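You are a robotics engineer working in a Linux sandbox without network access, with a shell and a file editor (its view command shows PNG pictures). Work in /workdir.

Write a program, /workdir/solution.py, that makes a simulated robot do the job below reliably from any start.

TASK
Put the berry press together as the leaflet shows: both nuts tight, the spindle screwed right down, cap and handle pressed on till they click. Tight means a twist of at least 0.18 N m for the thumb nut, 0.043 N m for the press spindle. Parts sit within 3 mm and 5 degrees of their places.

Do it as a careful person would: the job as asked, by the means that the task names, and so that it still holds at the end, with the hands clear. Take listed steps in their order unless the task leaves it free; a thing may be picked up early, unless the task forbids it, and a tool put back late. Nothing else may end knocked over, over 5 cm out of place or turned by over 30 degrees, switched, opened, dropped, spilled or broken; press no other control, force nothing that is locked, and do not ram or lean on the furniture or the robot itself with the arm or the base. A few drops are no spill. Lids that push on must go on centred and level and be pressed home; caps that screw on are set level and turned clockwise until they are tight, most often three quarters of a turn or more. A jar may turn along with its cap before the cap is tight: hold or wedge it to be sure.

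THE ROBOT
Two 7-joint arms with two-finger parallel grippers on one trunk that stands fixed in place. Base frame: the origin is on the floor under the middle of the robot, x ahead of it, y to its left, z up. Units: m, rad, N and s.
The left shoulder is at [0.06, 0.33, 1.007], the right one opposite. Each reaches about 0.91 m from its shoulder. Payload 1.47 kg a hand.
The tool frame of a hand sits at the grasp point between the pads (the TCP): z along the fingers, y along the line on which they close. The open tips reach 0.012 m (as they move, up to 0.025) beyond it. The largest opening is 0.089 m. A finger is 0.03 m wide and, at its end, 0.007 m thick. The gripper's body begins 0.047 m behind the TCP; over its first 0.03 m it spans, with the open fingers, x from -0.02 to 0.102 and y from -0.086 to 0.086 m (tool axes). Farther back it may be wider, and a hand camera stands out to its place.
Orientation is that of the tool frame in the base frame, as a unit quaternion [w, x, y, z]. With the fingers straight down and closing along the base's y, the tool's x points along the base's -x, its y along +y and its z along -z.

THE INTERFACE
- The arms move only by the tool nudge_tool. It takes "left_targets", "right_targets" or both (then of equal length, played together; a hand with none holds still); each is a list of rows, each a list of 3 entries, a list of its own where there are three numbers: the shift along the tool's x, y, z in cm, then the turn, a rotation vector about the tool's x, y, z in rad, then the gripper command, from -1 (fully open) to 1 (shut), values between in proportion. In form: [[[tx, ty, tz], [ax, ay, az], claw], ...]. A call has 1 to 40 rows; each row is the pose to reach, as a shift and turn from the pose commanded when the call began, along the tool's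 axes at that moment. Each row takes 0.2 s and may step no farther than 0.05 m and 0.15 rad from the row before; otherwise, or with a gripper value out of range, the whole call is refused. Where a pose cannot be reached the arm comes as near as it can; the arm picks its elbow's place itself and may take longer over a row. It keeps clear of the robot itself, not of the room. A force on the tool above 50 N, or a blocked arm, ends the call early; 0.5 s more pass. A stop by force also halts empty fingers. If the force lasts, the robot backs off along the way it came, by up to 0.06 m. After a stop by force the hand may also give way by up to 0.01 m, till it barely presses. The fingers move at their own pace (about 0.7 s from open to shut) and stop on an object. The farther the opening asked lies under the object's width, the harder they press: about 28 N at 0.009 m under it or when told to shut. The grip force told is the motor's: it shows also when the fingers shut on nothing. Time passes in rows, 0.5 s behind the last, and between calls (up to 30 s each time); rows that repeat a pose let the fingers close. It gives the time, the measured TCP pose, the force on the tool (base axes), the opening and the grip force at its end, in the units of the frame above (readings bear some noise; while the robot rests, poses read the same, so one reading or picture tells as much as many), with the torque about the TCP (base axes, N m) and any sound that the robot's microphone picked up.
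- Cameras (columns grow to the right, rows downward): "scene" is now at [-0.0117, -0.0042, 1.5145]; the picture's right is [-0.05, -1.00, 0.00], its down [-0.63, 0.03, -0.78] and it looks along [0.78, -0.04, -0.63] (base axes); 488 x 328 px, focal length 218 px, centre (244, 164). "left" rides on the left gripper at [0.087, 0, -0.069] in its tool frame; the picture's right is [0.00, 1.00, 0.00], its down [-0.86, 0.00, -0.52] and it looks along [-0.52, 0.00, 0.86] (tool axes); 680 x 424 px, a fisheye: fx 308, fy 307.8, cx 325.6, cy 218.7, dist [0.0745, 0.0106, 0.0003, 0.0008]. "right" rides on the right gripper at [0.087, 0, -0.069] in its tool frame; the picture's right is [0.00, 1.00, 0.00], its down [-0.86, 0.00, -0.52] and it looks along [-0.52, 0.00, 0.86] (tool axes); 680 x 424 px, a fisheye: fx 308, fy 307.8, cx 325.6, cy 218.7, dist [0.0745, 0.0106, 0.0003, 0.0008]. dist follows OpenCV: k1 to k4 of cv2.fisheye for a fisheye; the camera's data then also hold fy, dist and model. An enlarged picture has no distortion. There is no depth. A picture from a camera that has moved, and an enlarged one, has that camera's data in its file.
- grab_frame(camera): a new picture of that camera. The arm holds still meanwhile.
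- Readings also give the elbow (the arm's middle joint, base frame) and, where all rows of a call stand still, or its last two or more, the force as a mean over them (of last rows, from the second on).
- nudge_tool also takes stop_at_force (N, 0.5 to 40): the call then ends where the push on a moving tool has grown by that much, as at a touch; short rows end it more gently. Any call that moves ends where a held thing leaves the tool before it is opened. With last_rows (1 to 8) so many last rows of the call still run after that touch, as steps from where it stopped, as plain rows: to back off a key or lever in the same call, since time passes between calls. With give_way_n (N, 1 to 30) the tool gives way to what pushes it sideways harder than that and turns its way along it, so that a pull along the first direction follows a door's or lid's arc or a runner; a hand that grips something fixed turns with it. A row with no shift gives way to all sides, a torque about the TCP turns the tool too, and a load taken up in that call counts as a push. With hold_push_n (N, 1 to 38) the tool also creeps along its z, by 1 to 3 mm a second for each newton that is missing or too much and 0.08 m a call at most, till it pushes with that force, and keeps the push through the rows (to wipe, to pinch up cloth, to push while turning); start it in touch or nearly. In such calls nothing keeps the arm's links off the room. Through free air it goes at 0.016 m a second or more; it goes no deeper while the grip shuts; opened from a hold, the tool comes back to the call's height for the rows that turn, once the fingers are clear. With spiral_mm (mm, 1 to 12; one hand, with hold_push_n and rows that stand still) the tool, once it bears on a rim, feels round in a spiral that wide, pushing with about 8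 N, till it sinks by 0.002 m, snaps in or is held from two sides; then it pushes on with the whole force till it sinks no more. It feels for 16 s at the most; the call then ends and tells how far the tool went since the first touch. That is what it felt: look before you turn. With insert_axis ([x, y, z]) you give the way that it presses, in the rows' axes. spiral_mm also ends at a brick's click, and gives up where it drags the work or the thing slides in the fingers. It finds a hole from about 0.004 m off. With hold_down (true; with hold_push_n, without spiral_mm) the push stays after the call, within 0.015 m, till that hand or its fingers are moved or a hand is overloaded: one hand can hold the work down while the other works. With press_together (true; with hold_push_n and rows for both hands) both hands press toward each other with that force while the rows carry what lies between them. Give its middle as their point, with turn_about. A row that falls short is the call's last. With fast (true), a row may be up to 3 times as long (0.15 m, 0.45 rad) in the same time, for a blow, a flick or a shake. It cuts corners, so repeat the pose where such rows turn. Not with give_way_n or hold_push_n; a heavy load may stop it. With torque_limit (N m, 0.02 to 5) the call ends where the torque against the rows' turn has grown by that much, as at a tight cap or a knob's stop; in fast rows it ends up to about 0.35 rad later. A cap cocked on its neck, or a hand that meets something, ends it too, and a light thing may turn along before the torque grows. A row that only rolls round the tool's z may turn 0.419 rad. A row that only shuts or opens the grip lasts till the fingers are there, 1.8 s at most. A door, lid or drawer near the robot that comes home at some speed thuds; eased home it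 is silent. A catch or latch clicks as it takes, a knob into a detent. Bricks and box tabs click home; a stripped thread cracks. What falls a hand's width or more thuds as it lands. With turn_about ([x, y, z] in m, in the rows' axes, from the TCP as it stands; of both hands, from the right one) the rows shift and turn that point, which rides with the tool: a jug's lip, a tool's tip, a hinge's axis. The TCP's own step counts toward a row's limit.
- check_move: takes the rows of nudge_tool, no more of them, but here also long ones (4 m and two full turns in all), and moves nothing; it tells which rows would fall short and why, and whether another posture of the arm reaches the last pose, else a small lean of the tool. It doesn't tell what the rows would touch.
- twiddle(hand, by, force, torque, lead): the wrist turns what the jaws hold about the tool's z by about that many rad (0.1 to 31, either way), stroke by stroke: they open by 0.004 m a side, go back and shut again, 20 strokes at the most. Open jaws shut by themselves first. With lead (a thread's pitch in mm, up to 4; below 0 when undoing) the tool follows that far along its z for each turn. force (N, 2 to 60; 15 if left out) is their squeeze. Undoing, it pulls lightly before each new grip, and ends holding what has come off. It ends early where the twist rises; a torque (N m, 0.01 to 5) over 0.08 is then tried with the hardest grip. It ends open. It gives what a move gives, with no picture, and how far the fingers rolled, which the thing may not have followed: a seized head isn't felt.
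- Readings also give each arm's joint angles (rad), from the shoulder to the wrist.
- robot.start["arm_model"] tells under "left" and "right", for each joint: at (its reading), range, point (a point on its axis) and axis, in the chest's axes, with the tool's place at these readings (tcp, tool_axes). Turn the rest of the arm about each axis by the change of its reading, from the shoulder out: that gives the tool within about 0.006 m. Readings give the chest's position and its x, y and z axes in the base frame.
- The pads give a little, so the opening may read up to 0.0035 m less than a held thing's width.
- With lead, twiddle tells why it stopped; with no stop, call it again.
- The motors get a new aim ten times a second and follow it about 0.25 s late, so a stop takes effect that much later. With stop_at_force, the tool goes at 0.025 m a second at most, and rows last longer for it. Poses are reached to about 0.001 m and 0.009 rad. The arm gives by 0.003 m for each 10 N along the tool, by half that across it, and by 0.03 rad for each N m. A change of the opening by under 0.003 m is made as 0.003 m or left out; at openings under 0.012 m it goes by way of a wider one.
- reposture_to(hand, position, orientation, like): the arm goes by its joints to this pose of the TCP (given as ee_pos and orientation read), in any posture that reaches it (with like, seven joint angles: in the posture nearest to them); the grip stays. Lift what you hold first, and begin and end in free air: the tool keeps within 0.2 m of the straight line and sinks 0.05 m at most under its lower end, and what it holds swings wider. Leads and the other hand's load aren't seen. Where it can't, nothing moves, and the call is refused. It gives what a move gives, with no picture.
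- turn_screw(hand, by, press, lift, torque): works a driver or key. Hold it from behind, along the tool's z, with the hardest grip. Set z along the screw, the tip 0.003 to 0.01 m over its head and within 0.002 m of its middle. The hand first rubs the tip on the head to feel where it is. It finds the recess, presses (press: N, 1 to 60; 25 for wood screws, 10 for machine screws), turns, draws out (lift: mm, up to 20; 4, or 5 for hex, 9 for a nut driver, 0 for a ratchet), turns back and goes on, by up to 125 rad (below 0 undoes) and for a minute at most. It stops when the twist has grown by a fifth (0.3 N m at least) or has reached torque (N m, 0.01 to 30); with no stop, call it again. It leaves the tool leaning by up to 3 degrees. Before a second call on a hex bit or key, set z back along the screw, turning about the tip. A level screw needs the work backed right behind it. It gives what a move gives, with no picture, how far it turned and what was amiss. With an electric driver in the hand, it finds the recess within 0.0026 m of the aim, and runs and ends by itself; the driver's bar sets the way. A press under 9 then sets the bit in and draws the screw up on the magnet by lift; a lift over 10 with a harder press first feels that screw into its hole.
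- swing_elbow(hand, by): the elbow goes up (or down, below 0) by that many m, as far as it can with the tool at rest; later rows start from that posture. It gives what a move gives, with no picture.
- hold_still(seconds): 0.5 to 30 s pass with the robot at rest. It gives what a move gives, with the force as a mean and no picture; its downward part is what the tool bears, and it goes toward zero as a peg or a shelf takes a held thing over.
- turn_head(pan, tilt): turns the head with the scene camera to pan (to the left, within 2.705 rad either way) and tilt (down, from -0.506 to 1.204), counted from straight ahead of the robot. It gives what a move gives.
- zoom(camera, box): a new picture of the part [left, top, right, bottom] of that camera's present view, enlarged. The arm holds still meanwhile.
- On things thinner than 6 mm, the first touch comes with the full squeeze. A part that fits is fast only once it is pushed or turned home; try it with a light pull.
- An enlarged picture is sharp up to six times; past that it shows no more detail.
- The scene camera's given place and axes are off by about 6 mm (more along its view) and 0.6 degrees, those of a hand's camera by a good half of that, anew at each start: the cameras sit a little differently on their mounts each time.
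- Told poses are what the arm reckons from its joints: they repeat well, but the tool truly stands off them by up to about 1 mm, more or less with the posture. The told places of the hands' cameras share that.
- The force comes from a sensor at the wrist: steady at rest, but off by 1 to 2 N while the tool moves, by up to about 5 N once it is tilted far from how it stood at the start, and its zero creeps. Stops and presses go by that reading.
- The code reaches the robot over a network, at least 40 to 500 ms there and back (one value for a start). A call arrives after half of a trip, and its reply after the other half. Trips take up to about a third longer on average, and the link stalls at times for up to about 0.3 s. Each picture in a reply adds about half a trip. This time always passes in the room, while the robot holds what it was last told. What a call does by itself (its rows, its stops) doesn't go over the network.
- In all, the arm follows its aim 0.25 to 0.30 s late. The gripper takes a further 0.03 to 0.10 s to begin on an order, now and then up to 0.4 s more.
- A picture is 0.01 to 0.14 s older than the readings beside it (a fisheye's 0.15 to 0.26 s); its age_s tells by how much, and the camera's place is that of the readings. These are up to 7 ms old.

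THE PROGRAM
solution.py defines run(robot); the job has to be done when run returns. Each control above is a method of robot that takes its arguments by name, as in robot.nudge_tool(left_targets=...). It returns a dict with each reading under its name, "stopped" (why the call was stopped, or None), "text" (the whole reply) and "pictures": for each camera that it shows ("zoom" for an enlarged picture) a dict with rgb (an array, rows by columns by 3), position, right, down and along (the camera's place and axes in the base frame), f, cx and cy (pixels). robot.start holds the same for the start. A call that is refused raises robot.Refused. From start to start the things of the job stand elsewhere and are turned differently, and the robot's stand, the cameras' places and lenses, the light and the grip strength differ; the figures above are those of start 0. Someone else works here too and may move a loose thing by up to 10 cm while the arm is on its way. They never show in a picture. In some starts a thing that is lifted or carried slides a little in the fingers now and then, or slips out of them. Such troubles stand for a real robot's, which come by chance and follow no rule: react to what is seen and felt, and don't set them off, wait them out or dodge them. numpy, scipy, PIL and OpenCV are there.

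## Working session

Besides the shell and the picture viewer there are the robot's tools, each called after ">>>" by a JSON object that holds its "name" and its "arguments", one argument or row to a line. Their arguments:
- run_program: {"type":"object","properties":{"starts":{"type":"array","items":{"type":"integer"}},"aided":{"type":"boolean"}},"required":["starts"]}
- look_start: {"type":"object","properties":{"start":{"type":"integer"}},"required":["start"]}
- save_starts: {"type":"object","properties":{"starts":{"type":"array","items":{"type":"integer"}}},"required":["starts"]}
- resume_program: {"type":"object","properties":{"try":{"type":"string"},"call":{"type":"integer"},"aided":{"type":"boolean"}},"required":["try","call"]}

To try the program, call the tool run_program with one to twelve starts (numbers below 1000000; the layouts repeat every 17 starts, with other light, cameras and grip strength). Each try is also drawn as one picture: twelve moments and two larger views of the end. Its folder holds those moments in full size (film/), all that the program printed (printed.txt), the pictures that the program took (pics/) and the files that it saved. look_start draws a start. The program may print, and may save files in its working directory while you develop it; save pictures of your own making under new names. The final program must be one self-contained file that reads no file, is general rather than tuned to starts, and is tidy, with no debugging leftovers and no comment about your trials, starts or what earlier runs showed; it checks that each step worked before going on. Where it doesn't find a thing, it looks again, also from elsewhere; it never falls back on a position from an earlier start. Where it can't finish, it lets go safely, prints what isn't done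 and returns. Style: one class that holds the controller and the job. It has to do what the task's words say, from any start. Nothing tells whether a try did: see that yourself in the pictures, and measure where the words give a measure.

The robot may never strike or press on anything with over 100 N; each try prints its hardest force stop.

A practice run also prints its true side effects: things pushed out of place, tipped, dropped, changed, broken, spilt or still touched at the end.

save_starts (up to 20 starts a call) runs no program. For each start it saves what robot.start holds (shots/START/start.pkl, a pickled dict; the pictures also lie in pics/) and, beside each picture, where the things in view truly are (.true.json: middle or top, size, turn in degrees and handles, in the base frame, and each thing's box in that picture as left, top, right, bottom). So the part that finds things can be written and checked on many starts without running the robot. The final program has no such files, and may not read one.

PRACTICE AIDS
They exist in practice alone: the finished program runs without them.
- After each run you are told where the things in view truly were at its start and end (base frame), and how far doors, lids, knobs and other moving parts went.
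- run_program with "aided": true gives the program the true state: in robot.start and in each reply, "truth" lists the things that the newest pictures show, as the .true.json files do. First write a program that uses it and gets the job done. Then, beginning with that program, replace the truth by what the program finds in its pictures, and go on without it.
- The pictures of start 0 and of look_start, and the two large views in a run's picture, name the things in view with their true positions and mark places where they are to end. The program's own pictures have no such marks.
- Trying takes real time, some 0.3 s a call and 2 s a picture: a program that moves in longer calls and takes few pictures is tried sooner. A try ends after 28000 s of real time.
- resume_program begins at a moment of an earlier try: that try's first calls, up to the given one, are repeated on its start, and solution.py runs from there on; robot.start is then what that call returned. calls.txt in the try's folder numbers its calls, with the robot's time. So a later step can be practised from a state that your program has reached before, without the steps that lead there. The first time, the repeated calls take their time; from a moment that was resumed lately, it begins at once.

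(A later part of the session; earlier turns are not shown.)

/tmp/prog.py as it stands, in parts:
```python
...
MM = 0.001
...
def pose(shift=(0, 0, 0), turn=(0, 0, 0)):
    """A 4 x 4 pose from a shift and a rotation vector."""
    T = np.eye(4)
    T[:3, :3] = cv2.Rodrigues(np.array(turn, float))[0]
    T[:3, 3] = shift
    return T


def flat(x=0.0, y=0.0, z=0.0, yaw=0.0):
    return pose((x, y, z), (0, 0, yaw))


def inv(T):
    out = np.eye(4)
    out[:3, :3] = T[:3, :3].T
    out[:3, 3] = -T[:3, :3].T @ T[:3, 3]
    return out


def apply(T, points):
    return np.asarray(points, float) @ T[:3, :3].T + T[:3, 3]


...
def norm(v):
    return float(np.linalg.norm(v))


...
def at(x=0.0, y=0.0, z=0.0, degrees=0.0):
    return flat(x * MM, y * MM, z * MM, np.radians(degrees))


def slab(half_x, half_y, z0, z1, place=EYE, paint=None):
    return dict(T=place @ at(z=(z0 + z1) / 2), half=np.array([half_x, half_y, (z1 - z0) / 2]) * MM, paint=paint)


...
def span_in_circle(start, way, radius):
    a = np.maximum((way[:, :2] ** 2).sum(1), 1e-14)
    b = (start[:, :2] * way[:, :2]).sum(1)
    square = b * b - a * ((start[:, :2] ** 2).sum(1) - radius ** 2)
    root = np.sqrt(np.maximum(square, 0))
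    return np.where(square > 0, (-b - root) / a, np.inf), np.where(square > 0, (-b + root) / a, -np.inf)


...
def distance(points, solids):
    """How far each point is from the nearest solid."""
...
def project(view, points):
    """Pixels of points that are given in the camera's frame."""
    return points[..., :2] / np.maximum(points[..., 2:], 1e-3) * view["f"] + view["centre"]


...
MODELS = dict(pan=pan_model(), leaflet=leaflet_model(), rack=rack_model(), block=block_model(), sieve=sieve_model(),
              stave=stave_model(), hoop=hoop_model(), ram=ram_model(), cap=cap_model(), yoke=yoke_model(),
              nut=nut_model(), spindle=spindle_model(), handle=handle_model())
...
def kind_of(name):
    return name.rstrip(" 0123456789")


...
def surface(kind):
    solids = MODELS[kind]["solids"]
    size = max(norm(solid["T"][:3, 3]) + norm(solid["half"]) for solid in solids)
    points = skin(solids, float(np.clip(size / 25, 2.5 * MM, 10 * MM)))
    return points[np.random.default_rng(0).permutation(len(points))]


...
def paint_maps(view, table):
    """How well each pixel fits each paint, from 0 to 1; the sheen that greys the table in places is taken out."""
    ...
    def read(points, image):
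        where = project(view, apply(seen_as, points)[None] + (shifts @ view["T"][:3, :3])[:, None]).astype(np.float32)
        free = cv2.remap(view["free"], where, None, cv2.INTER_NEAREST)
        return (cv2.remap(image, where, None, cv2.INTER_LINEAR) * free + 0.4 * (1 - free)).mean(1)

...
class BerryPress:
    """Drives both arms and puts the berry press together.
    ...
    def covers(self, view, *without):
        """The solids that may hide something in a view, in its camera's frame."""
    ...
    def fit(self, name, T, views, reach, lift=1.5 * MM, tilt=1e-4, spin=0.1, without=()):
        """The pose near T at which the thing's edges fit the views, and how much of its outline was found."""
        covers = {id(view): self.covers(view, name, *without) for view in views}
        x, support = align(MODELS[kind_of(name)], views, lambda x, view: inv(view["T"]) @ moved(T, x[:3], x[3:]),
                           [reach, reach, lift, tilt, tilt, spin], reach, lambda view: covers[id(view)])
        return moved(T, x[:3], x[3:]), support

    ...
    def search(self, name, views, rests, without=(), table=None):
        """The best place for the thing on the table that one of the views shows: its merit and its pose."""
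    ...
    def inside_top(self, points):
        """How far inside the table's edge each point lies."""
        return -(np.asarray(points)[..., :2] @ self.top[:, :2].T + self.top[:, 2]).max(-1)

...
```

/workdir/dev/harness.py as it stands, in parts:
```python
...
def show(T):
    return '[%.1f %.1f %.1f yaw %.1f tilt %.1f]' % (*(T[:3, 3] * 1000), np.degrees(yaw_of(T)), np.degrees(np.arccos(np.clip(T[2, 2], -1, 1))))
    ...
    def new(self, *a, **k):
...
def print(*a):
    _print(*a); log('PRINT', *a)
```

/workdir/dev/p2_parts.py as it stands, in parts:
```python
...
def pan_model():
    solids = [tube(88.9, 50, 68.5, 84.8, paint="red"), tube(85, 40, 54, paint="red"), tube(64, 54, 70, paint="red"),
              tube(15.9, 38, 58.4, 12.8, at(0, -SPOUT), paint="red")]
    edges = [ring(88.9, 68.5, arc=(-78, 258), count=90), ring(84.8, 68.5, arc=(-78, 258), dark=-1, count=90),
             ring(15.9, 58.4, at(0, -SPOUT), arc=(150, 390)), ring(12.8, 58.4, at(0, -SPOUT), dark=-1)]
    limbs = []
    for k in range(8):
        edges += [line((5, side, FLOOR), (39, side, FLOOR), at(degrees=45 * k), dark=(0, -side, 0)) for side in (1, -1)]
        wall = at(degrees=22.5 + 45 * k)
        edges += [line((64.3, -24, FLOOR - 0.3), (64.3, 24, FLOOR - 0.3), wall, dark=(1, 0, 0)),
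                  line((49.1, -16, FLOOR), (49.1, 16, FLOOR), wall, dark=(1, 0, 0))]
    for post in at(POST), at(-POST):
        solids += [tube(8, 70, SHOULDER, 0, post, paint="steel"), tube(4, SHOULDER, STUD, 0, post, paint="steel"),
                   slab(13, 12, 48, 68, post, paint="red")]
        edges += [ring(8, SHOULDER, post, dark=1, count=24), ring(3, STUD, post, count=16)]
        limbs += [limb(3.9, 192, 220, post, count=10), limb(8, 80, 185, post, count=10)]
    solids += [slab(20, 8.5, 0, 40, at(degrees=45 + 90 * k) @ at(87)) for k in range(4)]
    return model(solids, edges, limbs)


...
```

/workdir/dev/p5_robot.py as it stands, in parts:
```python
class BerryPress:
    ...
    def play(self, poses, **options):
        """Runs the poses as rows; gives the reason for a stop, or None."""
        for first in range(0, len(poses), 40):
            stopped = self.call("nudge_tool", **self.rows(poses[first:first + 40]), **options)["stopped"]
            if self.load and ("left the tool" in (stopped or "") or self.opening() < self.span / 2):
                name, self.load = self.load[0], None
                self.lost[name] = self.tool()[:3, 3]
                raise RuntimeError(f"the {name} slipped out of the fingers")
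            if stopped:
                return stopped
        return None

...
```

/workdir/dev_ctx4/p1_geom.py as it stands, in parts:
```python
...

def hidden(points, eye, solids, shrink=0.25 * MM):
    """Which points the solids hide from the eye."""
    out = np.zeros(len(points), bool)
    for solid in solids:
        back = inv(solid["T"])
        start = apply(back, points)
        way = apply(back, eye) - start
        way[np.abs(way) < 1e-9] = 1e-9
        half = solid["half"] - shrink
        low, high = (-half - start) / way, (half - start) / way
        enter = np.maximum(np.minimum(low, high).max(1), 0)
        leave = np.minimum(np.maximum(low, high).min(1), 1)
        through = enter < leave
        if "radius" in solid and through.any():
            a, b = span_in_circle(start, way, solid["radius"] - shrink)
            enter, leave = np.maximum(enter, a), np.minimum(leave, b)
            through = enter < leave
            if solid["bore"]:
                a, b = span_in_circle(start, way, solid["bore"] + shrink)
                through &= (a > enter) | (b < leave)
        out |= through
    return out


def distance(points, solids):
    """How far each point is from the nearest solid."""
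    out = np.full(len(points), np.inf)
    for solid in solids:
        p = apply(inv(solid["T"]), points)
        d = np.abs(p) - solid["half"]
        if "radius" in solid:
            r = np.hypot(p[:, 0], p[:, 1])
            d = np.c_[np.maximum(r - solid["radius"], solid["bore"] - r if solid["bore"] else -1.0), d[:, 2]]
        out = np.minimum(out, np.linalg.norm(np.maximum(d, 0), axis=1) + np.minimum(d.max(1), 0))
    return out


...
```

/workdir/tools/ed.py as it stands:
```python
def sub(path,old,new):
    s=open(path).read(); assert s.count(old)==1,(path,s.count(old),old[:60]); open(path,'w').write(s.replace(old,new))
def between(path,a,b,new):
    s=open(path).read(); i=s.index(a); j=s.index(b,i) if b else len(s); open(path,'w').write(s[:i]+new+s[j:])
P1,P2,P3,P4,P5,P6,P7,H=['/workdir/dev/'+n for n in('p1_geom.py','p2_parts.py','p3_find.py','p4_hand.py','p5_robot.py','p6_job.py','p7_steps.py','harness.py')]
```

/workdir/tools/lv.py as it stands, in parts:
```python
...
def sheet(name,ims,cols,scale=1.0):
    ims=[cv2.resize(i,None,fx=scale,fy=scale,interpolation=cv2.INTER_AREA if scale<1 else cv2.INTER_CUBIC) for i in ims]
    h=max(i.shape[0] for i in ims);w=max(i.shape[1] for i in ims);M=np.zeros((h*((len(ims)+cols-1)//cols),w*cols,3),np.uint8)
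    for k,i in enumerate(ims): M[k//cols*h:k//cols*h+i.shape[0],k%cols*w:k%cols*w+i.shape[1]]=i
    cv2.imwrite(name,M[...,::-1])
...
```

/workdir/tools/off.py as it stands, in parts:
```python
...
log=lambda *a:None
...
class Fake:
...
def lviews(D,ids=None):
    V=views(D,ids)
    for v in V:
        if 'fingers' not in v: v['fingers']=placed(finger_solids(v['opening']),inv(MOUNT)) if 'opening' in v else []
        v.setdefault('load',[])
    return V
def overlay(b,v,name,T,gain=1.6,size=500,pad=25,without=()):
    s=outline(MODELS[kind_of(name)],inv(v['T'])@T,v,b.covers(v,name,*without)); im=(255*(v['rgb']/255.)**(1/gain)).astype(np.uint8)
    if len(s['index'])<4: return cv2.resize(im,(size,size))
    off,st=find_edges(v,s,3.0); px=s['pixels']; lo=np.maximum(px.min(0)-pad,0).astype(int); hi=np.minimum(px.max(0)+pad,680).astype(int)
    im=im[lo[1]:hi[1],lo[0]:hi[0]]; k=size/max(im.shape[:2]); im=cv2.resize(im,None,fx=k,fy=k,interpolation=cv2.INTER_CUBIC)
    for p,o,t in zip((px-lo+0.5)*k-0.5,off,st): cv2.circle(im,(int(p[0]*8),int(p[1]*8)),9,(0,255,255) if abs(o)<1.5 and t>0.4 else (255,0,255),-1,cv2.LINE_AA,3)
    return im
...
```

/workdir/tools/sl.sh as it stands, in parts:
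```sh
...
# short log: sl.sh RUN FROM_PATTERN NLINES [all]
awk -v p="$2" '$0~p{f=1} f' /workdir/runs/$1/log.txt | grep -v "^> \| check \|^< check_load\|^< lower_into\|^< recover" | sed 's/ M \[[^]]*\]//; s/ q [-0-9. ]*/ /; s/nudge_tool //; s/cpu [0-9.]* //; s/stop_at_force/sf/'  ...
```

```bash
cd /workdir; grep -n -B12 "did not close" runs/023_start24/log.txt | head -30 | sed 's/ M \[[^]]*\]//; s/ q [-0-9. ]*/ /; s/nudge_tool //' | cut -c1-170;  grep -n -B8 "did not close" runs/022_start18/log.txt | head -9 | sed 's/ M \[[^]]*\]//; s/ q [-0-9. ]*/ /; s/nudge_tool //' | cut -c1-170; grep -n "picture.*f=[34]\|> take" runs/023_start22/log.txt | tail -56 | awk '{printf "%s %s %s; ", $3,$4,$6}'
```

```text
358-< recover cpu 0.0  
359-> take nut 1 False
360-  #180 check every row is in reach
361-  #181 t=357 right n=20  pos [453.4, -255.4, 827.4] F [0.2, 0.1, 0.3] op 37.6 
362-> locate nut 1
363-  #182 picture 46 right f=1708
364-    locate nut 1 0.57
365-< locate cpu 1.4 True nut 1 [453.4 -247.9 739.7 yaw 42.3 tilt 0.0] d [-0.26 7.14 0.87 | -0.00 0.00 4.39]
366-  #183 t=360 right n=3  pos [454.0, -247.3, 798.7] F [-0.1, 0.1, 0.5] op 37.6 
367-  #184 t=362 right n=7 {'stop_at_force': 5} pos [453.6, -248.7, 767.4] F [0.3, -0.1, 0.7] op 37.2 
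368-  #185 t=364 right n=2  pos [453.6, -248.6, 767.5] F [0.3, 0.0, 0.6] op 0.0 
369-  #186 t=365 right n=2  pos [453.6, -248.6, 767.5] F [0.2, -0.1, 0.5] op 36.8 
370:< take FAILED RuntimeError('the fingers did not close on the nut 1')
371-Traceback (most recent call last):
372-  File "solution.py", line 1813, in run
373-    try: drop(name, where)
374-         ~~~~^^^^^^^^^^^^^
375-  File "solution.py", line 1795, in drop
376-    goal = b.take(name, np.array(alike(kind_of(name), moved(b.things[name], UP * 0.1))), False)
377-  File "solution.py", line 1770, in new
378-    r = old(self, *a, **k)
379-  File "solution.py", line 1328, in take
380-    self.grip(name, grip, width)
381-    ~~~~~~~~~^^^^^^^^^^^^^^^^^^^
382-  File "solution.py", line 1346, in grip
383:    raise RuntimeError(f"the fingers did not close on the {name}")
384:RuntimeError: the fingers did not close on the nut 1
385-
386:PRINT nut 1 RuntimeError('the fingers did not close on the nut 1')
358-> locate nut 2
359-  #164 picture 29 right f=1708
360-    locate nut 2 0.76
361-< locate cpu 0.0 True nut 2 [561.5 -335.1 740.1 yaw 19.6 tilt 0.0] d [0.70 0.46 -0.15 | -0.00 0.00 -0.40]
362-  #165 t=337 right n=3  pos [561.6, -335.5, 798.5] F [-0.4, 0.3, 0.1] op 37.1 
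363-  #166 t=339 right n=6 {'stop_at_force': 5} pos [561.7, -334.3, 769.0] F [0.1, 0.2, 0.5] op 37.1 
364-  #167 t=340 right n=2  pos [561.6, -334.5, 769.1] F [0.1, 0.2, 0.3] op 0.0 
365-  #168 t=342 right n=2  pos [561.6, -334.5, 769.1] F [0.0, 0.2, 0.6] op 36.7 
366:< take FAILED RuntimeError('the fingers did not close on the nut 2')
picture 0 f=386; picture 1 f=386; picture 2 f=386; picture 3 f=386; picture 12 f=323; picture 13 f=318; stave 4 0.021; picture 16 f=353; stave 3 0.021; picture 20 f=320; stave 2 0.021; picture 24 f=336; stave 8 0.021; picture 28 f=332; stave 6 ; stave 7 ; picture 36 f=479; stave 5 ; picture 40 f=481; stave 1 ; picture 44 f=481; sieve False ; picture 48 f=481; nut 1 ; picture 52 f=481; cap False ; picture 56 f=496; nut 2 ; picture 60 f=481; handle False ; picture 64 f=481; spindle False ; picture 68 f=483; yoke False ; picture 70 f=411; picture 72 f=483; ram False ; picture 76 f=483; hoop False ; picture 80 f=481; 
```

```bash
cd /workdir; cat > /tmp/ds.py <<'E'
from off import *
import re
def dataset(run):
    D='/workdir/runs/'+run; name=None; ids=[]; out=[]; holding=False
    for l in open(D+'/log.txt'):
        m=re.match(r'> take (.*) False',l)
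        if m: name=m.group(1)
        if 'hold_still' in l: ids=[]; holding=True
        m=re.search(r'picture (\d+) ',l)
        if m and holding:
            ids.append(int(m.group(1)))
            if len(ids)==3: out.append((name,ids)); holding=False
    return out
if __name__=='__main__':
    for r in '023_start18','023_start20','023_start22','023_start24': print(r,dataset(r))
E
tools/py /tmp/ds.py; cp /tmp/ds.py tools/ds.py; tools/py tools/lv.py runs/023_start22 3 0.7 42 43 44 46 47 48 50 51 52
```

```text
023_start18 [('stave 1', [23, 24, 25]), ('stave 7', [27, 28, 29]), ('stave 5', [31, 32, 33]), ('stave 6', [35, 36, 37]), ('sieve', [39, 40, 41]), ('nut 1', [43, 44, 45]), ('cap', [47, 48, 49]), ('nut 2', [51, 52, 53]), ('handle', [55, 56, 57]), ('spindle', [59, 60, 61]), ('yoke', [63, 64, 65]), ('ram', [67, 68, 69]), ('hoop', [71, 72, 73])]
023_start20 [('stave 7', [25, 26, 27]), ('stave 5', [29, 30, 31]), ('stave 6', [33, 34, 35]), ('stave 8', [37, 38, 39]), ('sieve', [41, 42, 43]), ('nut 1', [45, 46, 47]), ('cap', [49, 50, 51]), ('nut 2', [53, 54, 55]), ('handle', [57, 58, 59]), ('spindle', [61, 62, 63]), ('yoke', [65, 66, 67]), ('ram', [69, 70, 71]), ('hoop', [73, 74, 75])]
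023_start22 [('stave 6', [31, 32, 33]), ('stave 7', [35, 36, 37]), ('stave 5', [39, 40, 41]), ('stave 1', [43, 44, 45]), ('sieve', [47, 48, 49]), ('nut 1', [51, 52, 53]), ('cap', [55, 56, 57]), ('nut 2', [59, 60, 61]), ('handle', [63, 64, 65]), ('spindle', [67, 68, 69]), ('yoke', [71, 72, 73]), ('ram', [75, 76, 77]), ('hoop', [79, 80, 81])]
023_start24 [('stave 1', [27, 28, 29]), ('stave 5', [31, 32, 33]), ('stave 6', [35, 36, 37]), ('stave 7', [39, 40, 41]), ('sieve', [43, 44, 45]), ('cap', [48, 49, 50]), ('nut 2', [52, 53, 54]), ('handle', [56, 57, 58]), ('spindle', [60, 61, 62]), ('yoke', [64, 65, 66]), ('ram', [68, 69, 70]), ('hoop', [72, 73, 74])]
```

View /workdir/v/a.png

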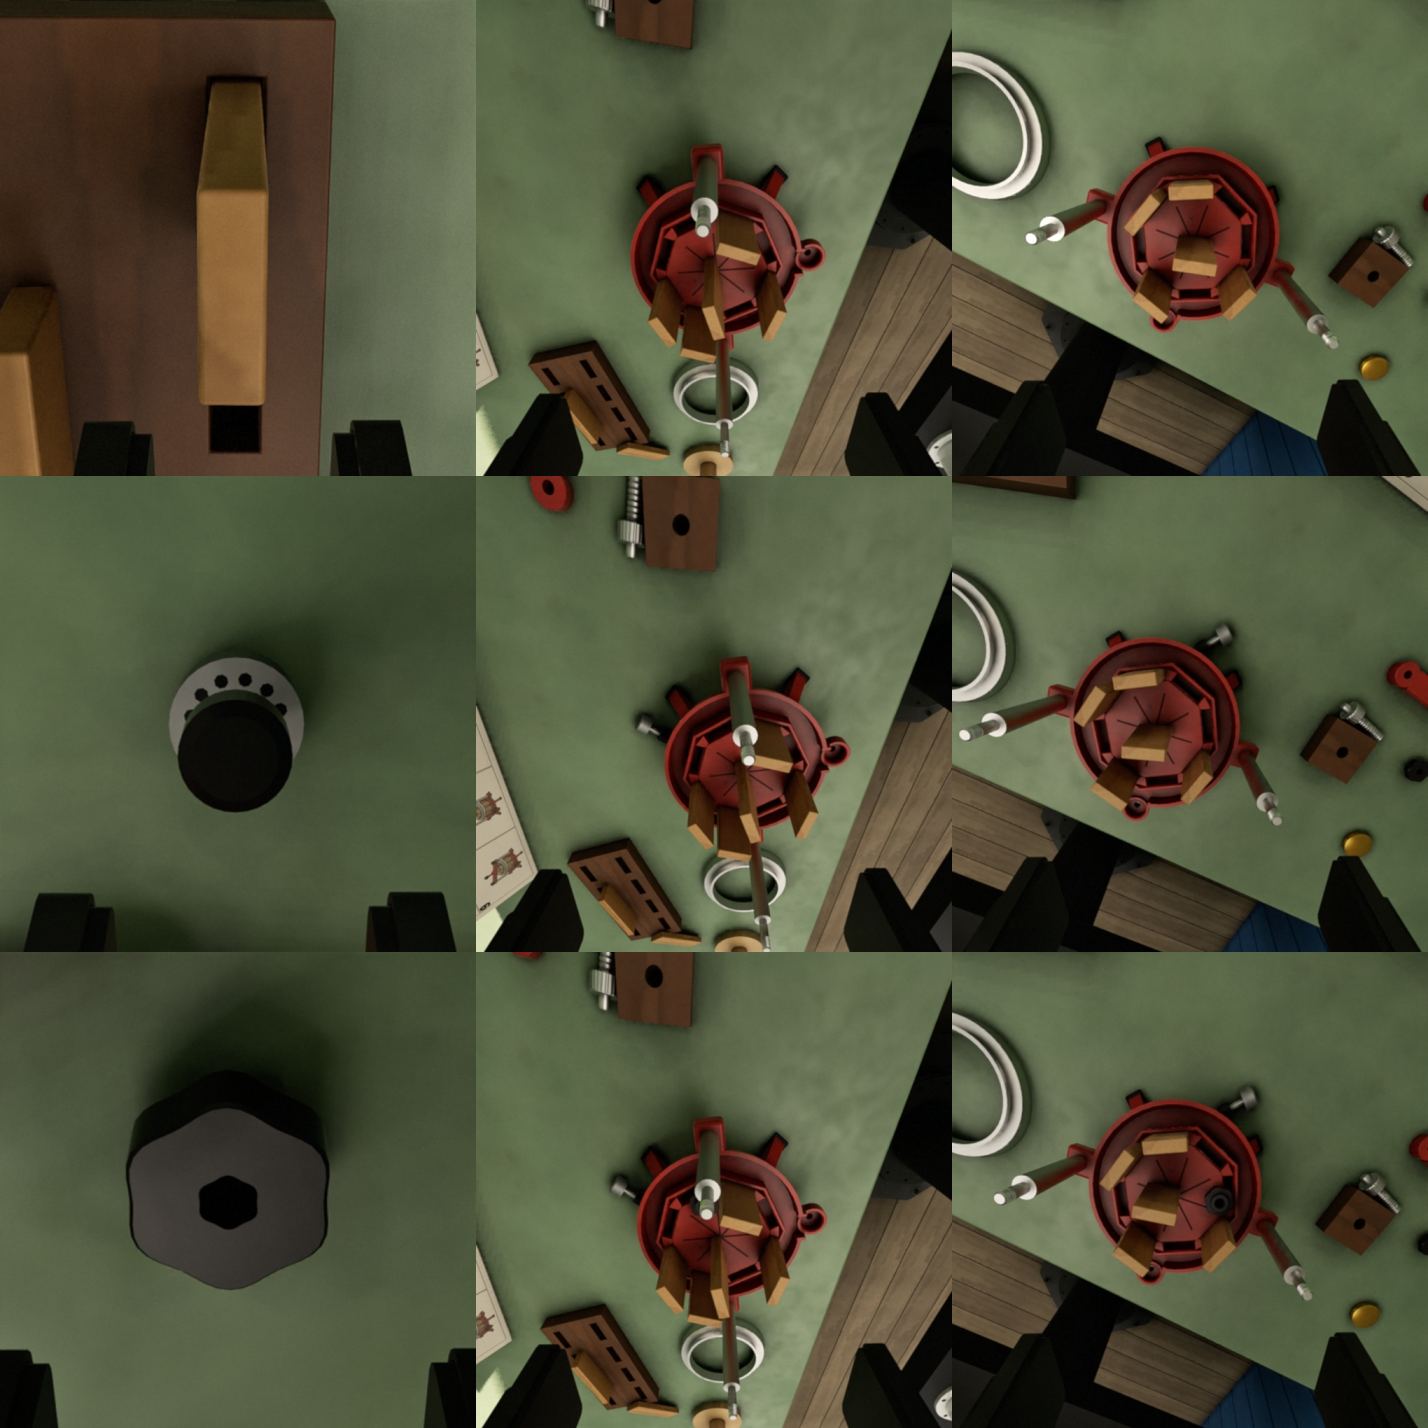

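```bash
cd /workdir; cp -r dev dev_ctx5; cat > /tmp/p.py <<'E'
from ed import *
between(P1,'def hidden(','def distance(','''def entry(starts, ends, solid, shrink):
    """How far along, from 0 to 1, each of some straight lines enters the solid; infinite where it misses."""
    back = inv(solid["T"])
    start = apply(back, starts)
    way = apply(back, ends) - start
    way[np.abs(way) < 1e-9] = 1e-9
    half = solid["half"] - shrink
    low, high = (-half - start) / way, (half - start) / way
    enter = np.maximum(np.minimum(low, high).max(1), 0)
    leave = np.minimum(np.maximum(low, high).min(1), 1)
    if "radius" in solid and (enter < leave).any():
        a, b = span_in_circle(start, way, solid["radius"] - shrink)
        enter, leave = np.maximum(enter, a), np.minimum(leave, b)
        if solid["bore"]:
            a, b = span_in_circle(start, way, solid["bore"] + shrink)
            enter = np.where((a <= enter) & (enter < b), b, enter)
    return np.where(enter < leave, enter, np.inf)


def hidden(points, eye, solids, shrink=0.25 * MM):
    """Which points the solids hide from the eye."""
    out = np.zeros(len(points), bool)
    for solid in solids:
        out |= entry(points, eye, solid, shrink) < np.inf
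    return out


''')
s=open(P3).read()
s+='''

# ---------------------------------------------------------------- finding a part that may lie anyhow

COARSE = 3  # pixels to a cell of the maps below


def rays(view, cells):
    """The directions through some cells (column, row) of a view, in the camera's frame, to a depth of 1."""
    return np.pad(((cells + 0.5) * COARSE - 0.5 - view["centre"]) / view["f"], ((0, 0), (0, 1)), constant_values=1)


def weigh(view, solids, paints):
    """Maps how deep the known solids lie in the view, and how much each cell speaks for or against a new thing of each paint."""
    height, width = np.array(view["rgb"].shape[:2]) // COARSE
    maps = {paint: cv2.resize(image[:height * COARSE, :width * COARSE], (width, height), interpolation=cv2.INTER_AREA)
            for paint, image in view["maps"].items()}
    ways = rays(view, np.mgrid[:height, :width][::-1].reshape(2, -1).T)
    depth, expected = np.ones(len(ways)), np.full(len(ways), "", object)
    for solid in solids:
        centre = solid["T"][:3, 3]
        near = np.flatnonzero(centre @ centre - (ways @ centre) ** 2 / (ways ** 2).sum(1) < norm(solid["half"]) ** 2)
        reached = entry(np.zeros((len(near), 3)), ways[near], solid, 0)
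        nearer = reached < depth[near]
        depth[near[nearer]], expected[near[nearer]] = reached[nearer], solid["paint"]
    view["depth"], expected = depth.reshape(height, width), expected.reshape(height, width)
    usual = np.max([maps[paint] * ndimage.binary_dilation(expected == paint, iterations=2) for paint in maps], axis=0)
    view["evidence"] = np.array([maps[paint] * (1 - usual) - 0.6 * (1 - maps[paint]) * np.maximum(usual, maps["red"])
                                 for paint in paints])


def paints_of(kind):
    return sorted({solid["paint"] for solid in MODELS[kind]["solids"]})


def evidence(kind, views, turns, places, count=60):
    """How much the weighed views speak for the part in each of some poses; 1 where all of it shows as something new."""
    points, total = surface(kind)[:count].astype(np.float32), 0
    layers = np.array([paints_of(kind).index(solid["paint"]) for solid in MODELS[kind]["solids"]])[points[:, 6].astype(int)]
    inner = points[:, :3] - MM * points[:, 3:6]
    for view in views:
        axes = (view["T"][:3, :3].T @ turns).swapaxes(1, 2)
        seen = inner @ axes + apply(inv(view["T"]), places)[:, None]
        facing = np.maximum(-(points[:, 3:6] @ axes * seen).sum(-1), 0)
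        cells = np.clip((project(view, seen) + 0.5) // COARSE, 0, np.array(view["depth"].shape[::-1]) - 1).astype(int)
        shown = (seen[..., 2] < view["depth"][cells[..., 1], cells[..., 0]] + 2 * MM) & (cells > 0).all(-1) \\
            & (cells < np.array(view["depth"].shape[::-1]) - 1).all(-1)
        total = total + (view["evidence"][layers, cells[..., 1], cells[..., 0]] * facing * shown).sum(1) / (
            count * np.linalg.norm(seen[:, 0], axis=1) / 4)
    return total / len(views)


def hunt(kind, views, rng):
    """Likely poses of a part, the best first: many random ones climb toward the evidence, and the poorer drop out."""
    points, places = surface(kind)[:, :3], []
    middle, size = points.mean(0), np.linalg.norm(points - points.mean(0), axis=1).max()
    for view in views:
        chance = cv2.blur(view["evidence"].max(0), (3, 3)).clip(1e-3) ** 3 * (view["depth"] > 0.2) * (view["depth"] < 1) + 1e-9
        rows, columns = np.divmod(rng.choice(chance.size, 3000, p=chance.ravel() / chance.sum()), chance.shape[1])
        depths = view["depth"][rows, columns] - 0.14 * rng.random(len(rows)) ** 3
        places.append(apply(view["T"], rays(view, np.c_[columns, rows]) * depths[:, None]))
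    places = np.vstack(places)
    turns = Rotation.from_quat(rng.normal(size=(len(places), 4))).as_matrix()
    places -= turns @ middle + (rng.random((len(places), 1)) * (turns @ (rng.choice(points, len(places)) - middle)[..., None])[..., 0])
    scores = evidence(kind, views, turns, places)
    for number, share in zip(np.geomspace(1200, 60, 50).astype(int), np.geomspace(0.45, 0.03, 50)):
        keep = np.argsort(-scores)[:number]
        turns, places, scores = turns[keep], places[keep], scores[keep]
        for _ in range(2400 // (number + 400)):
            reach = share * rng.random((number, 1))
            tried = Rotation.from_rotvec(1.6 * reach * rng.normal(size=(number, 3))).as_matrix() @ turns
            shifted = places + (turns - tried) @ middle + 0.6 * size * reach * rng.normal(size=(number, 3))
            rated = evidence(kind, views, tried, shifted)
            better = rated > scores
            turns[better], places[better], scores[better] = tried[better], shifted[better], rated[better]
    found = []
    for index in np.argsort(-scores):
        T = pose(places[index])
        T[:3, :3] = turns[index]
        if all(distance(apply(inv(other) @ T, points[:60]), MODELS[kind]["solids"]).mean() > 0.03 * size for other in found):
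            found.append(T)
    return found
'''
open(P3,'w').write(s)
E
tools/py /tmp/p.py; cat > tools/h1.py <<'E'
from ds import *
run=sys.argv[1]; only=sys.argv[2:]; ims=[]; extra={}
for name,ids in dataset(run):
    V=lviews('/workdir/runs/'+run,ids); b=BerryPress(Fake(0)); b.__dict__.update(V[0]['state']); b.things.update(extra); kind=kind_of(name); t=time.time()
    if only and kind not in only: continue
    for v in V:
        v['maps']=paint_maps(v,b.tone[v['camera']])
        weigh(v,b.covers(v,name)+[slab(900,900,-20,0,inv(v['T'])@flat(0.6,0,b.table),'table')],paints_of(kind))
    t1=time.time(); C=hunt(kind,V,np.random.default_rng(0)); t2=time.time(); res=[]
    for T in C[:8]:
        e0=evidence(kind,V,T[None,:3,:3],T[None,:3,3],400)[0]
        for reach in 4*MM,2*MM: T,s=b.fit(name,T,V,reach,reach,0.15,0.15)
        e=evidence(kind,V,T[None,:3,:3],T[None,:3,3],400)[0]; res.append((s*e,s,e,e0,T))
    res.sort(key=lambda r:-r[0]); m,s,e,e0,T=res[0]
    print(name,len(C),'t %.1f %.1f %.1f'%(t1-t,t2-t1,time.time()-t2),show(T),'m %.2f s %.2f e %.2f e0 %.2f'%res[0][:4],['%.2f'%r[0] for r in res[1:4]],flush=True)
    ims+= [overlay(b,v,name,T,size=220,pad=14) for v in V]
    if m>0.15: extra[name]=T
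sheet('/workdir/v/a.png',ims,6)
E
tools/py tools/h1.py 023_start22
```

```text
stave 6 20 t 1.4 1.4 1.0 [723.0 321.7 779.8 yaw -153.6 tilt 88.2] m 0.42 s 0.72 e 0.58 e0 0.62 ['0.28', '0.24', '0.21']
stave 7 41 t 1.2 1.4 1.1 [392.0 49.7 784.6 yaw 5.8 tilt 74.1] m 0.20 s 0.23 e 0.88 e0 0.90 ['0.16', '0.16', '0.14']
stave 5 5 t 1.3 1.3 0.6 [686.7 364.5 775.2 yaw -30.7 tilt 107.6] m 0.81 s 0.71 e 1.14 e0 1.14 ['0.71', '0.71', '0.37']
stave 1 32 t 1.3 1.5 1.3 [373.1 -136.0 773.8 yaw -17.9 tilt 108.8] m 0.16 s 0.21 e 0.76 e0 0.78 ['0.15', '0.14', '0.13']
sieve 57 t 1.3 1.7 1.7 [692.6 -38.4 752.7 yaw -154.1 tilt 95.1] m 0.19 s 0.46 e 0.40 e0 0.35 ['0.14', '0.13', '0.09']
nut 1 47 t 1.3 1.4 1.5 [381.4 -52.0 754.4 yaw 127.2 tilt 140.3] m 0.19 s 0.26 e 0.73 e0 0.74 ['0.16', '0.14', '0.14']
cap 29 t 1.2 1.3 0.9 [550.1 385.8 761.7 yaw 153.8 tilt 149.4] m 0.06 s 0.74 e 0.08 e0 0.12 ['0.05', '0.05', '0.05']
nut 2 49 t 1.2 1.4 1.3 [324.9 85.8 864.5 yaw 101.5 tilt 90.3] m 0.10 s 0.13 e 0.74 e0 0.74 ['0.08', '0.08', '0.07']
handle 46 t 1.2 1.7 1.9 [380.4 36.3 857.9 yaw -130.0 tilt 115.8] m 0.05 s 0.13 e 0.40 e0 0.41 ['0.05', '0.04', '0.04']
spindle 24 t 1.3 1.4 1.5 [708.2 -30.5 745.3 yaw -74.2 tilt 75.7] m 0.31 s 0.58 e 0.54 e0 0.71 ['0.30', '0.29', '0.28']
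yoke 14 t 1.2 1.3 2.1 [499.5 -120.1 802.4 yaw -138.6 tilt 161.8] m 0.26 s 0.37 e 0.71 e0 0.72 ['0.25', '0.23', '0.21']
ram 14 t 1.2 1.3 2.0 [576.3 -29.1 829.7 yaw -46.2 tilt 16.6] m 0.16 s 0.21 e 0.76 e0 0.75 ['0.15', '0.14', '0.13']
hoop 36 t 1.2 1.4 1.9 [774.0 20.5 779.6 yaw -50.6 tilt 172.3] m 0.69 s 0.82 e 0.84 e0 0.83 ['0.55', '0.41', '0.41']
```

View /workdir/v/a.png

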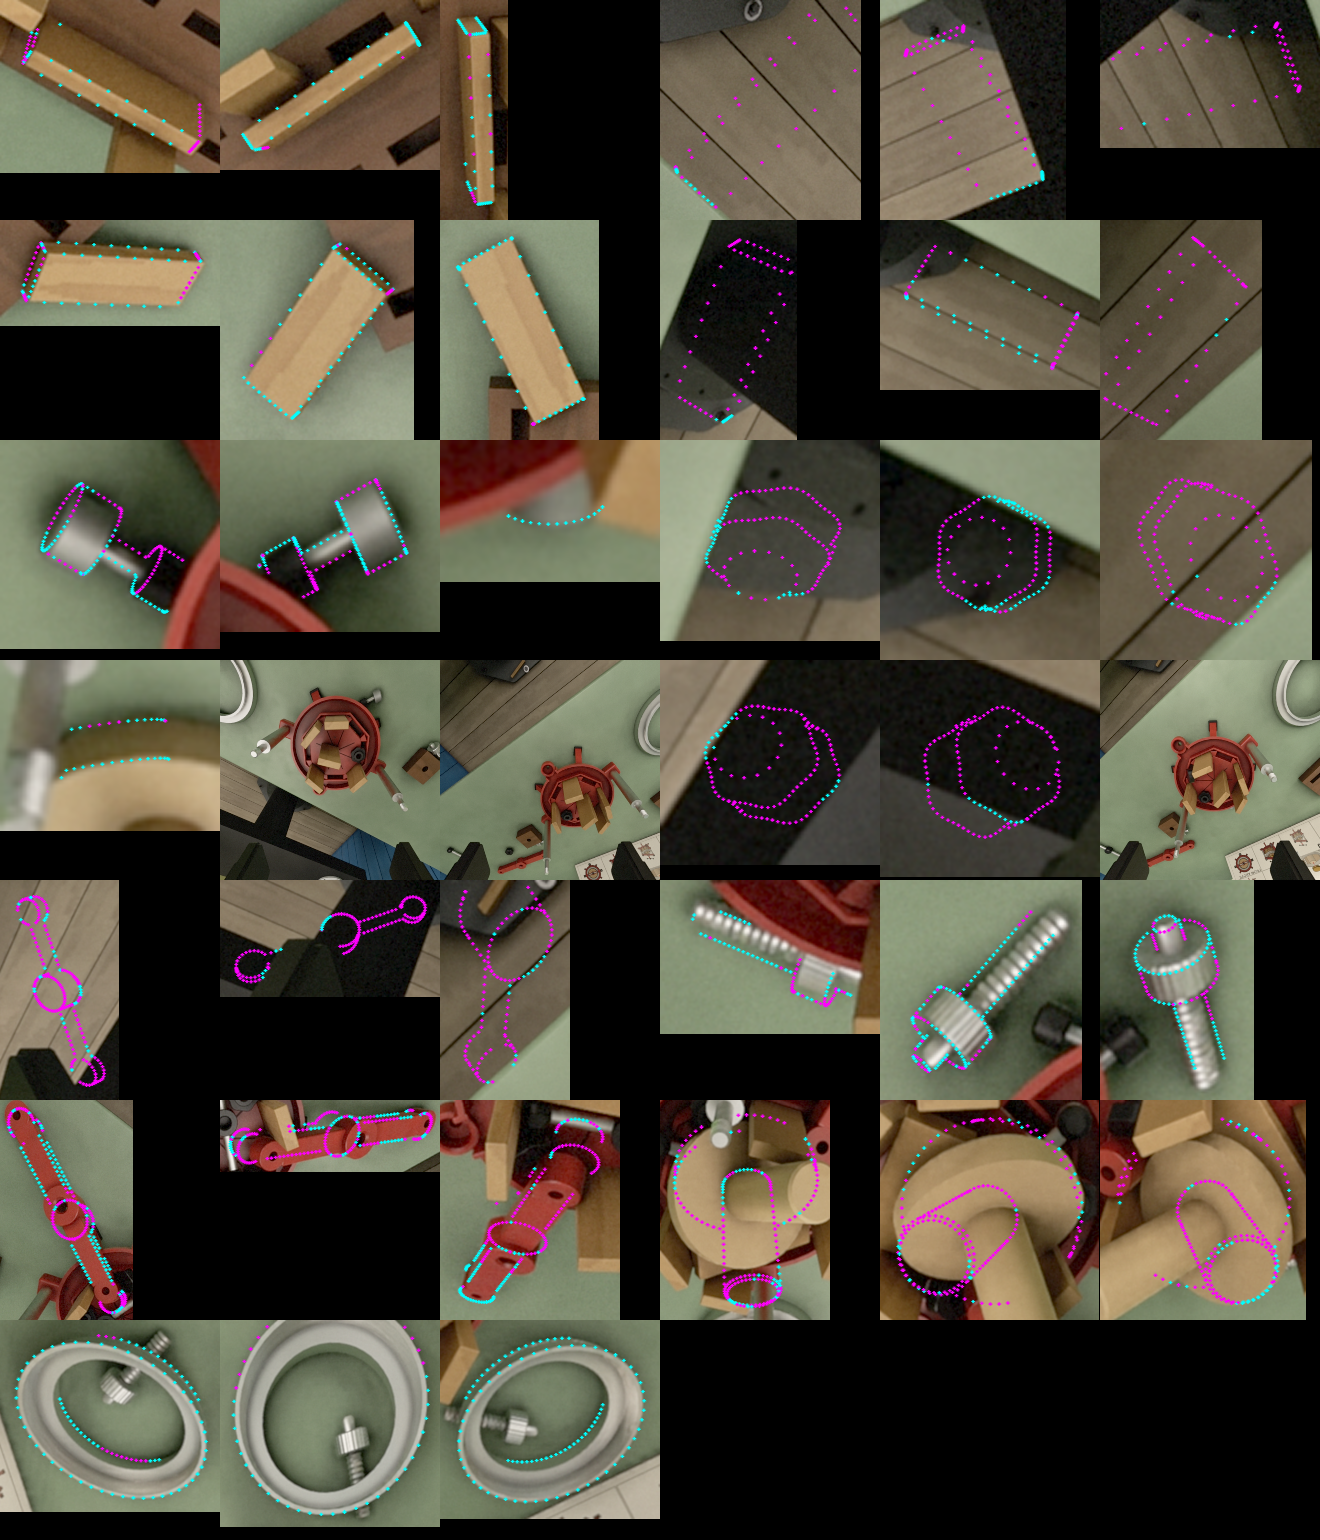

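```bash
cd /workdir; cat > /tmp/p.py <<'E'
from ed import *
between(P3,'def weigh(','def paints_of','''def weigh(view, solids, paints, inside_top):
    """Maps how deep the known solids lie in a view, and how much each cell speaks for or against a new thing of each paint."""
    height, width = np.array(view["rgb"].shape[:2]) // COARSE
    maps = {paint: cv2.resize(image[:height * COARSE, :width * COARSE], (width, height), interpolation=cv2.INTER_AREA)
            for paint, image in view["maps"].items()}
    ways = rays(view, np.mgrid[:height, :width][::-1].reshape(2, -1).T)
    depth, expected = np.ones(len(ways)), np.full(len(ways), None)
    for solid in solids:
        centre = solid["T"][:3, 3]
        near = np.flatnonzero(centre @ centre - (ways @ centre) ** 2 / (ways ** 2).sum(1) < norm(solid["half"]) ** 2)
        reached = entry(np.zeros((len(near), 3)), ways[near], solid, 0)
        nearer = reached < depth[near]
        depth[near[nearer]], expected[near[nearer]] = reached[nearer], solid["paint"]
    telling = (inside_top(apply(view["T"], ways * depth[:, None])) > 0.005) & (depth > 0.15) & (expected != "paper")
    telling = ndimage.binary_erosion(telling.reshape(height, width), iterations=2)
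    view["depth"], expected = depth.reshape(height, width), expected.reshape(height, width)
    usual = np.max([maps[paint] * ndimage.binary_dilation(expected == paint, iterations=2) for paint in maps], axis=0)
    view["evidence"] = telling * np.array([maps[paint] * (1 - usual) - 0.6 * (1 - maps[paint]) * np.maximum(usual, maps["red"])
                                           for paint in paints])


''')
sub(P3,'''        shown = (seen[..., 2] < view["depth"][cells[..., 1], cells[..., 0]] + 2 * MM) & (cells > 0).all(-1) \\
            & (cells < np.array(view["depth"].shape[::-1]) - 1).all(-1)
''','''        shown = seen[..., 2] < view["depth"][cells[..., 1], cells[..., 0]] + 2 * MM
''')
sub(P3,''' ** 3 * (view["depth"] > 0.2) * (view["depth"] < 1) + 1e-9''',''' ** 3''')
sub(P2,'slab(20, 8.5, 0, 40, at(degrees=45 + 90 * k) @ at(87))','slab(20, 8.5, 0, 40, at(degrees=45 + 90 * k) @ at(87), "red")')
sub('/workdir/tools/h1.py',"paints_of(kind))","paints_of(kind),b.inside_top)")
E
tools/py /tmp/p.py; tools/py tools/h1.py 023_start22
```

```text
stave 6 19 t 1.3 1.0 1.0 [721.4 321.6 773.7 yaw -169.9 tilt 99.2] m 0.27 s 0.45 e 0.59 e0 0.52 ['0.26', '0.21', '0.21']
stave 7 57 t 1.3 1.0 0.9 [754.2 371.2 753.8 yaw -81.6 tilt 97.7] m 0.04 s 0.71 e 0.06 e0 0.07 ['0.03', '0.02', '0.02']
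stave 5 7 t 1.2 1.0 0.9 [614.8 419.7 746.7 yaw 142.5 tilt 79.9] m 0.83 s 0.76 e 1.09 e0 1.01 ['0.77', '0.75', '0.74']
stave 1 27 t 1.2 1.0 1.2 [572.3 -12.1 812.7 yaw -156.9 tilt 0.4] m 0.23 s 0.78 e 0.29 e0 0.26 ['0.21', '0.08', '0.08']
sieve 14 t 1.3 1.0 1.8 [692.9 -38.1 752.6 yaw -142.7 tilt 95.2] m 0.18 s 0.46 e 0.40 e0 0.46 ['0.15', '0.14', '0.14']
nut 1 6 t 1.2 1.0 1.2 [590.7 -42.7 827.8 yaw -114.2 tilt 127.7] m 0.22 s 0.44 e 0.50 e0 0.50 ['0.21', '0.20', '0.19']
cap 33 t 1.3 1.0 0.9 [549.5 370.8 753.9 yaw -55.5 tilt 36.7] m 0.05 s 0.57 e 0.09 e0 0.09 ['0.05', '0.05', '0.05']
nut 2 17 t 1.3 1.0 1.7 [532.1 -50.5 825.8 yaw 17.8 tilt 82.0] m 0.05 s 0.28 e 0.19 e0 0.21 ['0.05', '0.05', '0.05']
handle 16 t 1.2 1.0 2.1 [585.9 -26.4 835.9 yaw -22.0 tilt 174.5] m 0.20 s 0.41 e 0.48 e0 0.49 ['0.19', '0.17', '0.15']
spindle 12 t 1.2 0.9 1.6 [709.7 -31.7 732.0 yaw -68.8 tilt 70.6] m 0.32 s 0.56 e 0.58 e0 0.67 ['0.31', '0.31', '0.30']
yoke 15 t 1.2 1.1 2.4 [487.5 -132.8 810.5 yaw -137.9 tilt 151.7] m 0.34 s 0.46 e 0.75 e0 0.74 ['0.25', '0.25', '0.21']
ram 22 t 1.2 1.0 2.2 [581.5 -18.5 847.6 yaw 137.2 tilt 40.5] m 0.39 s 0.81 e 0.48 e0 0.49 ['0.13', '0.11', '0.10']
hoop 37 t 1.2 1.2 2.2 [779.1 19.9 780.1 yaw 75.3 tilt 170.4] m 0.53 s 0.63 e 0.84 e0 0.86 ['0.52', '0.51', '0.43']
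```

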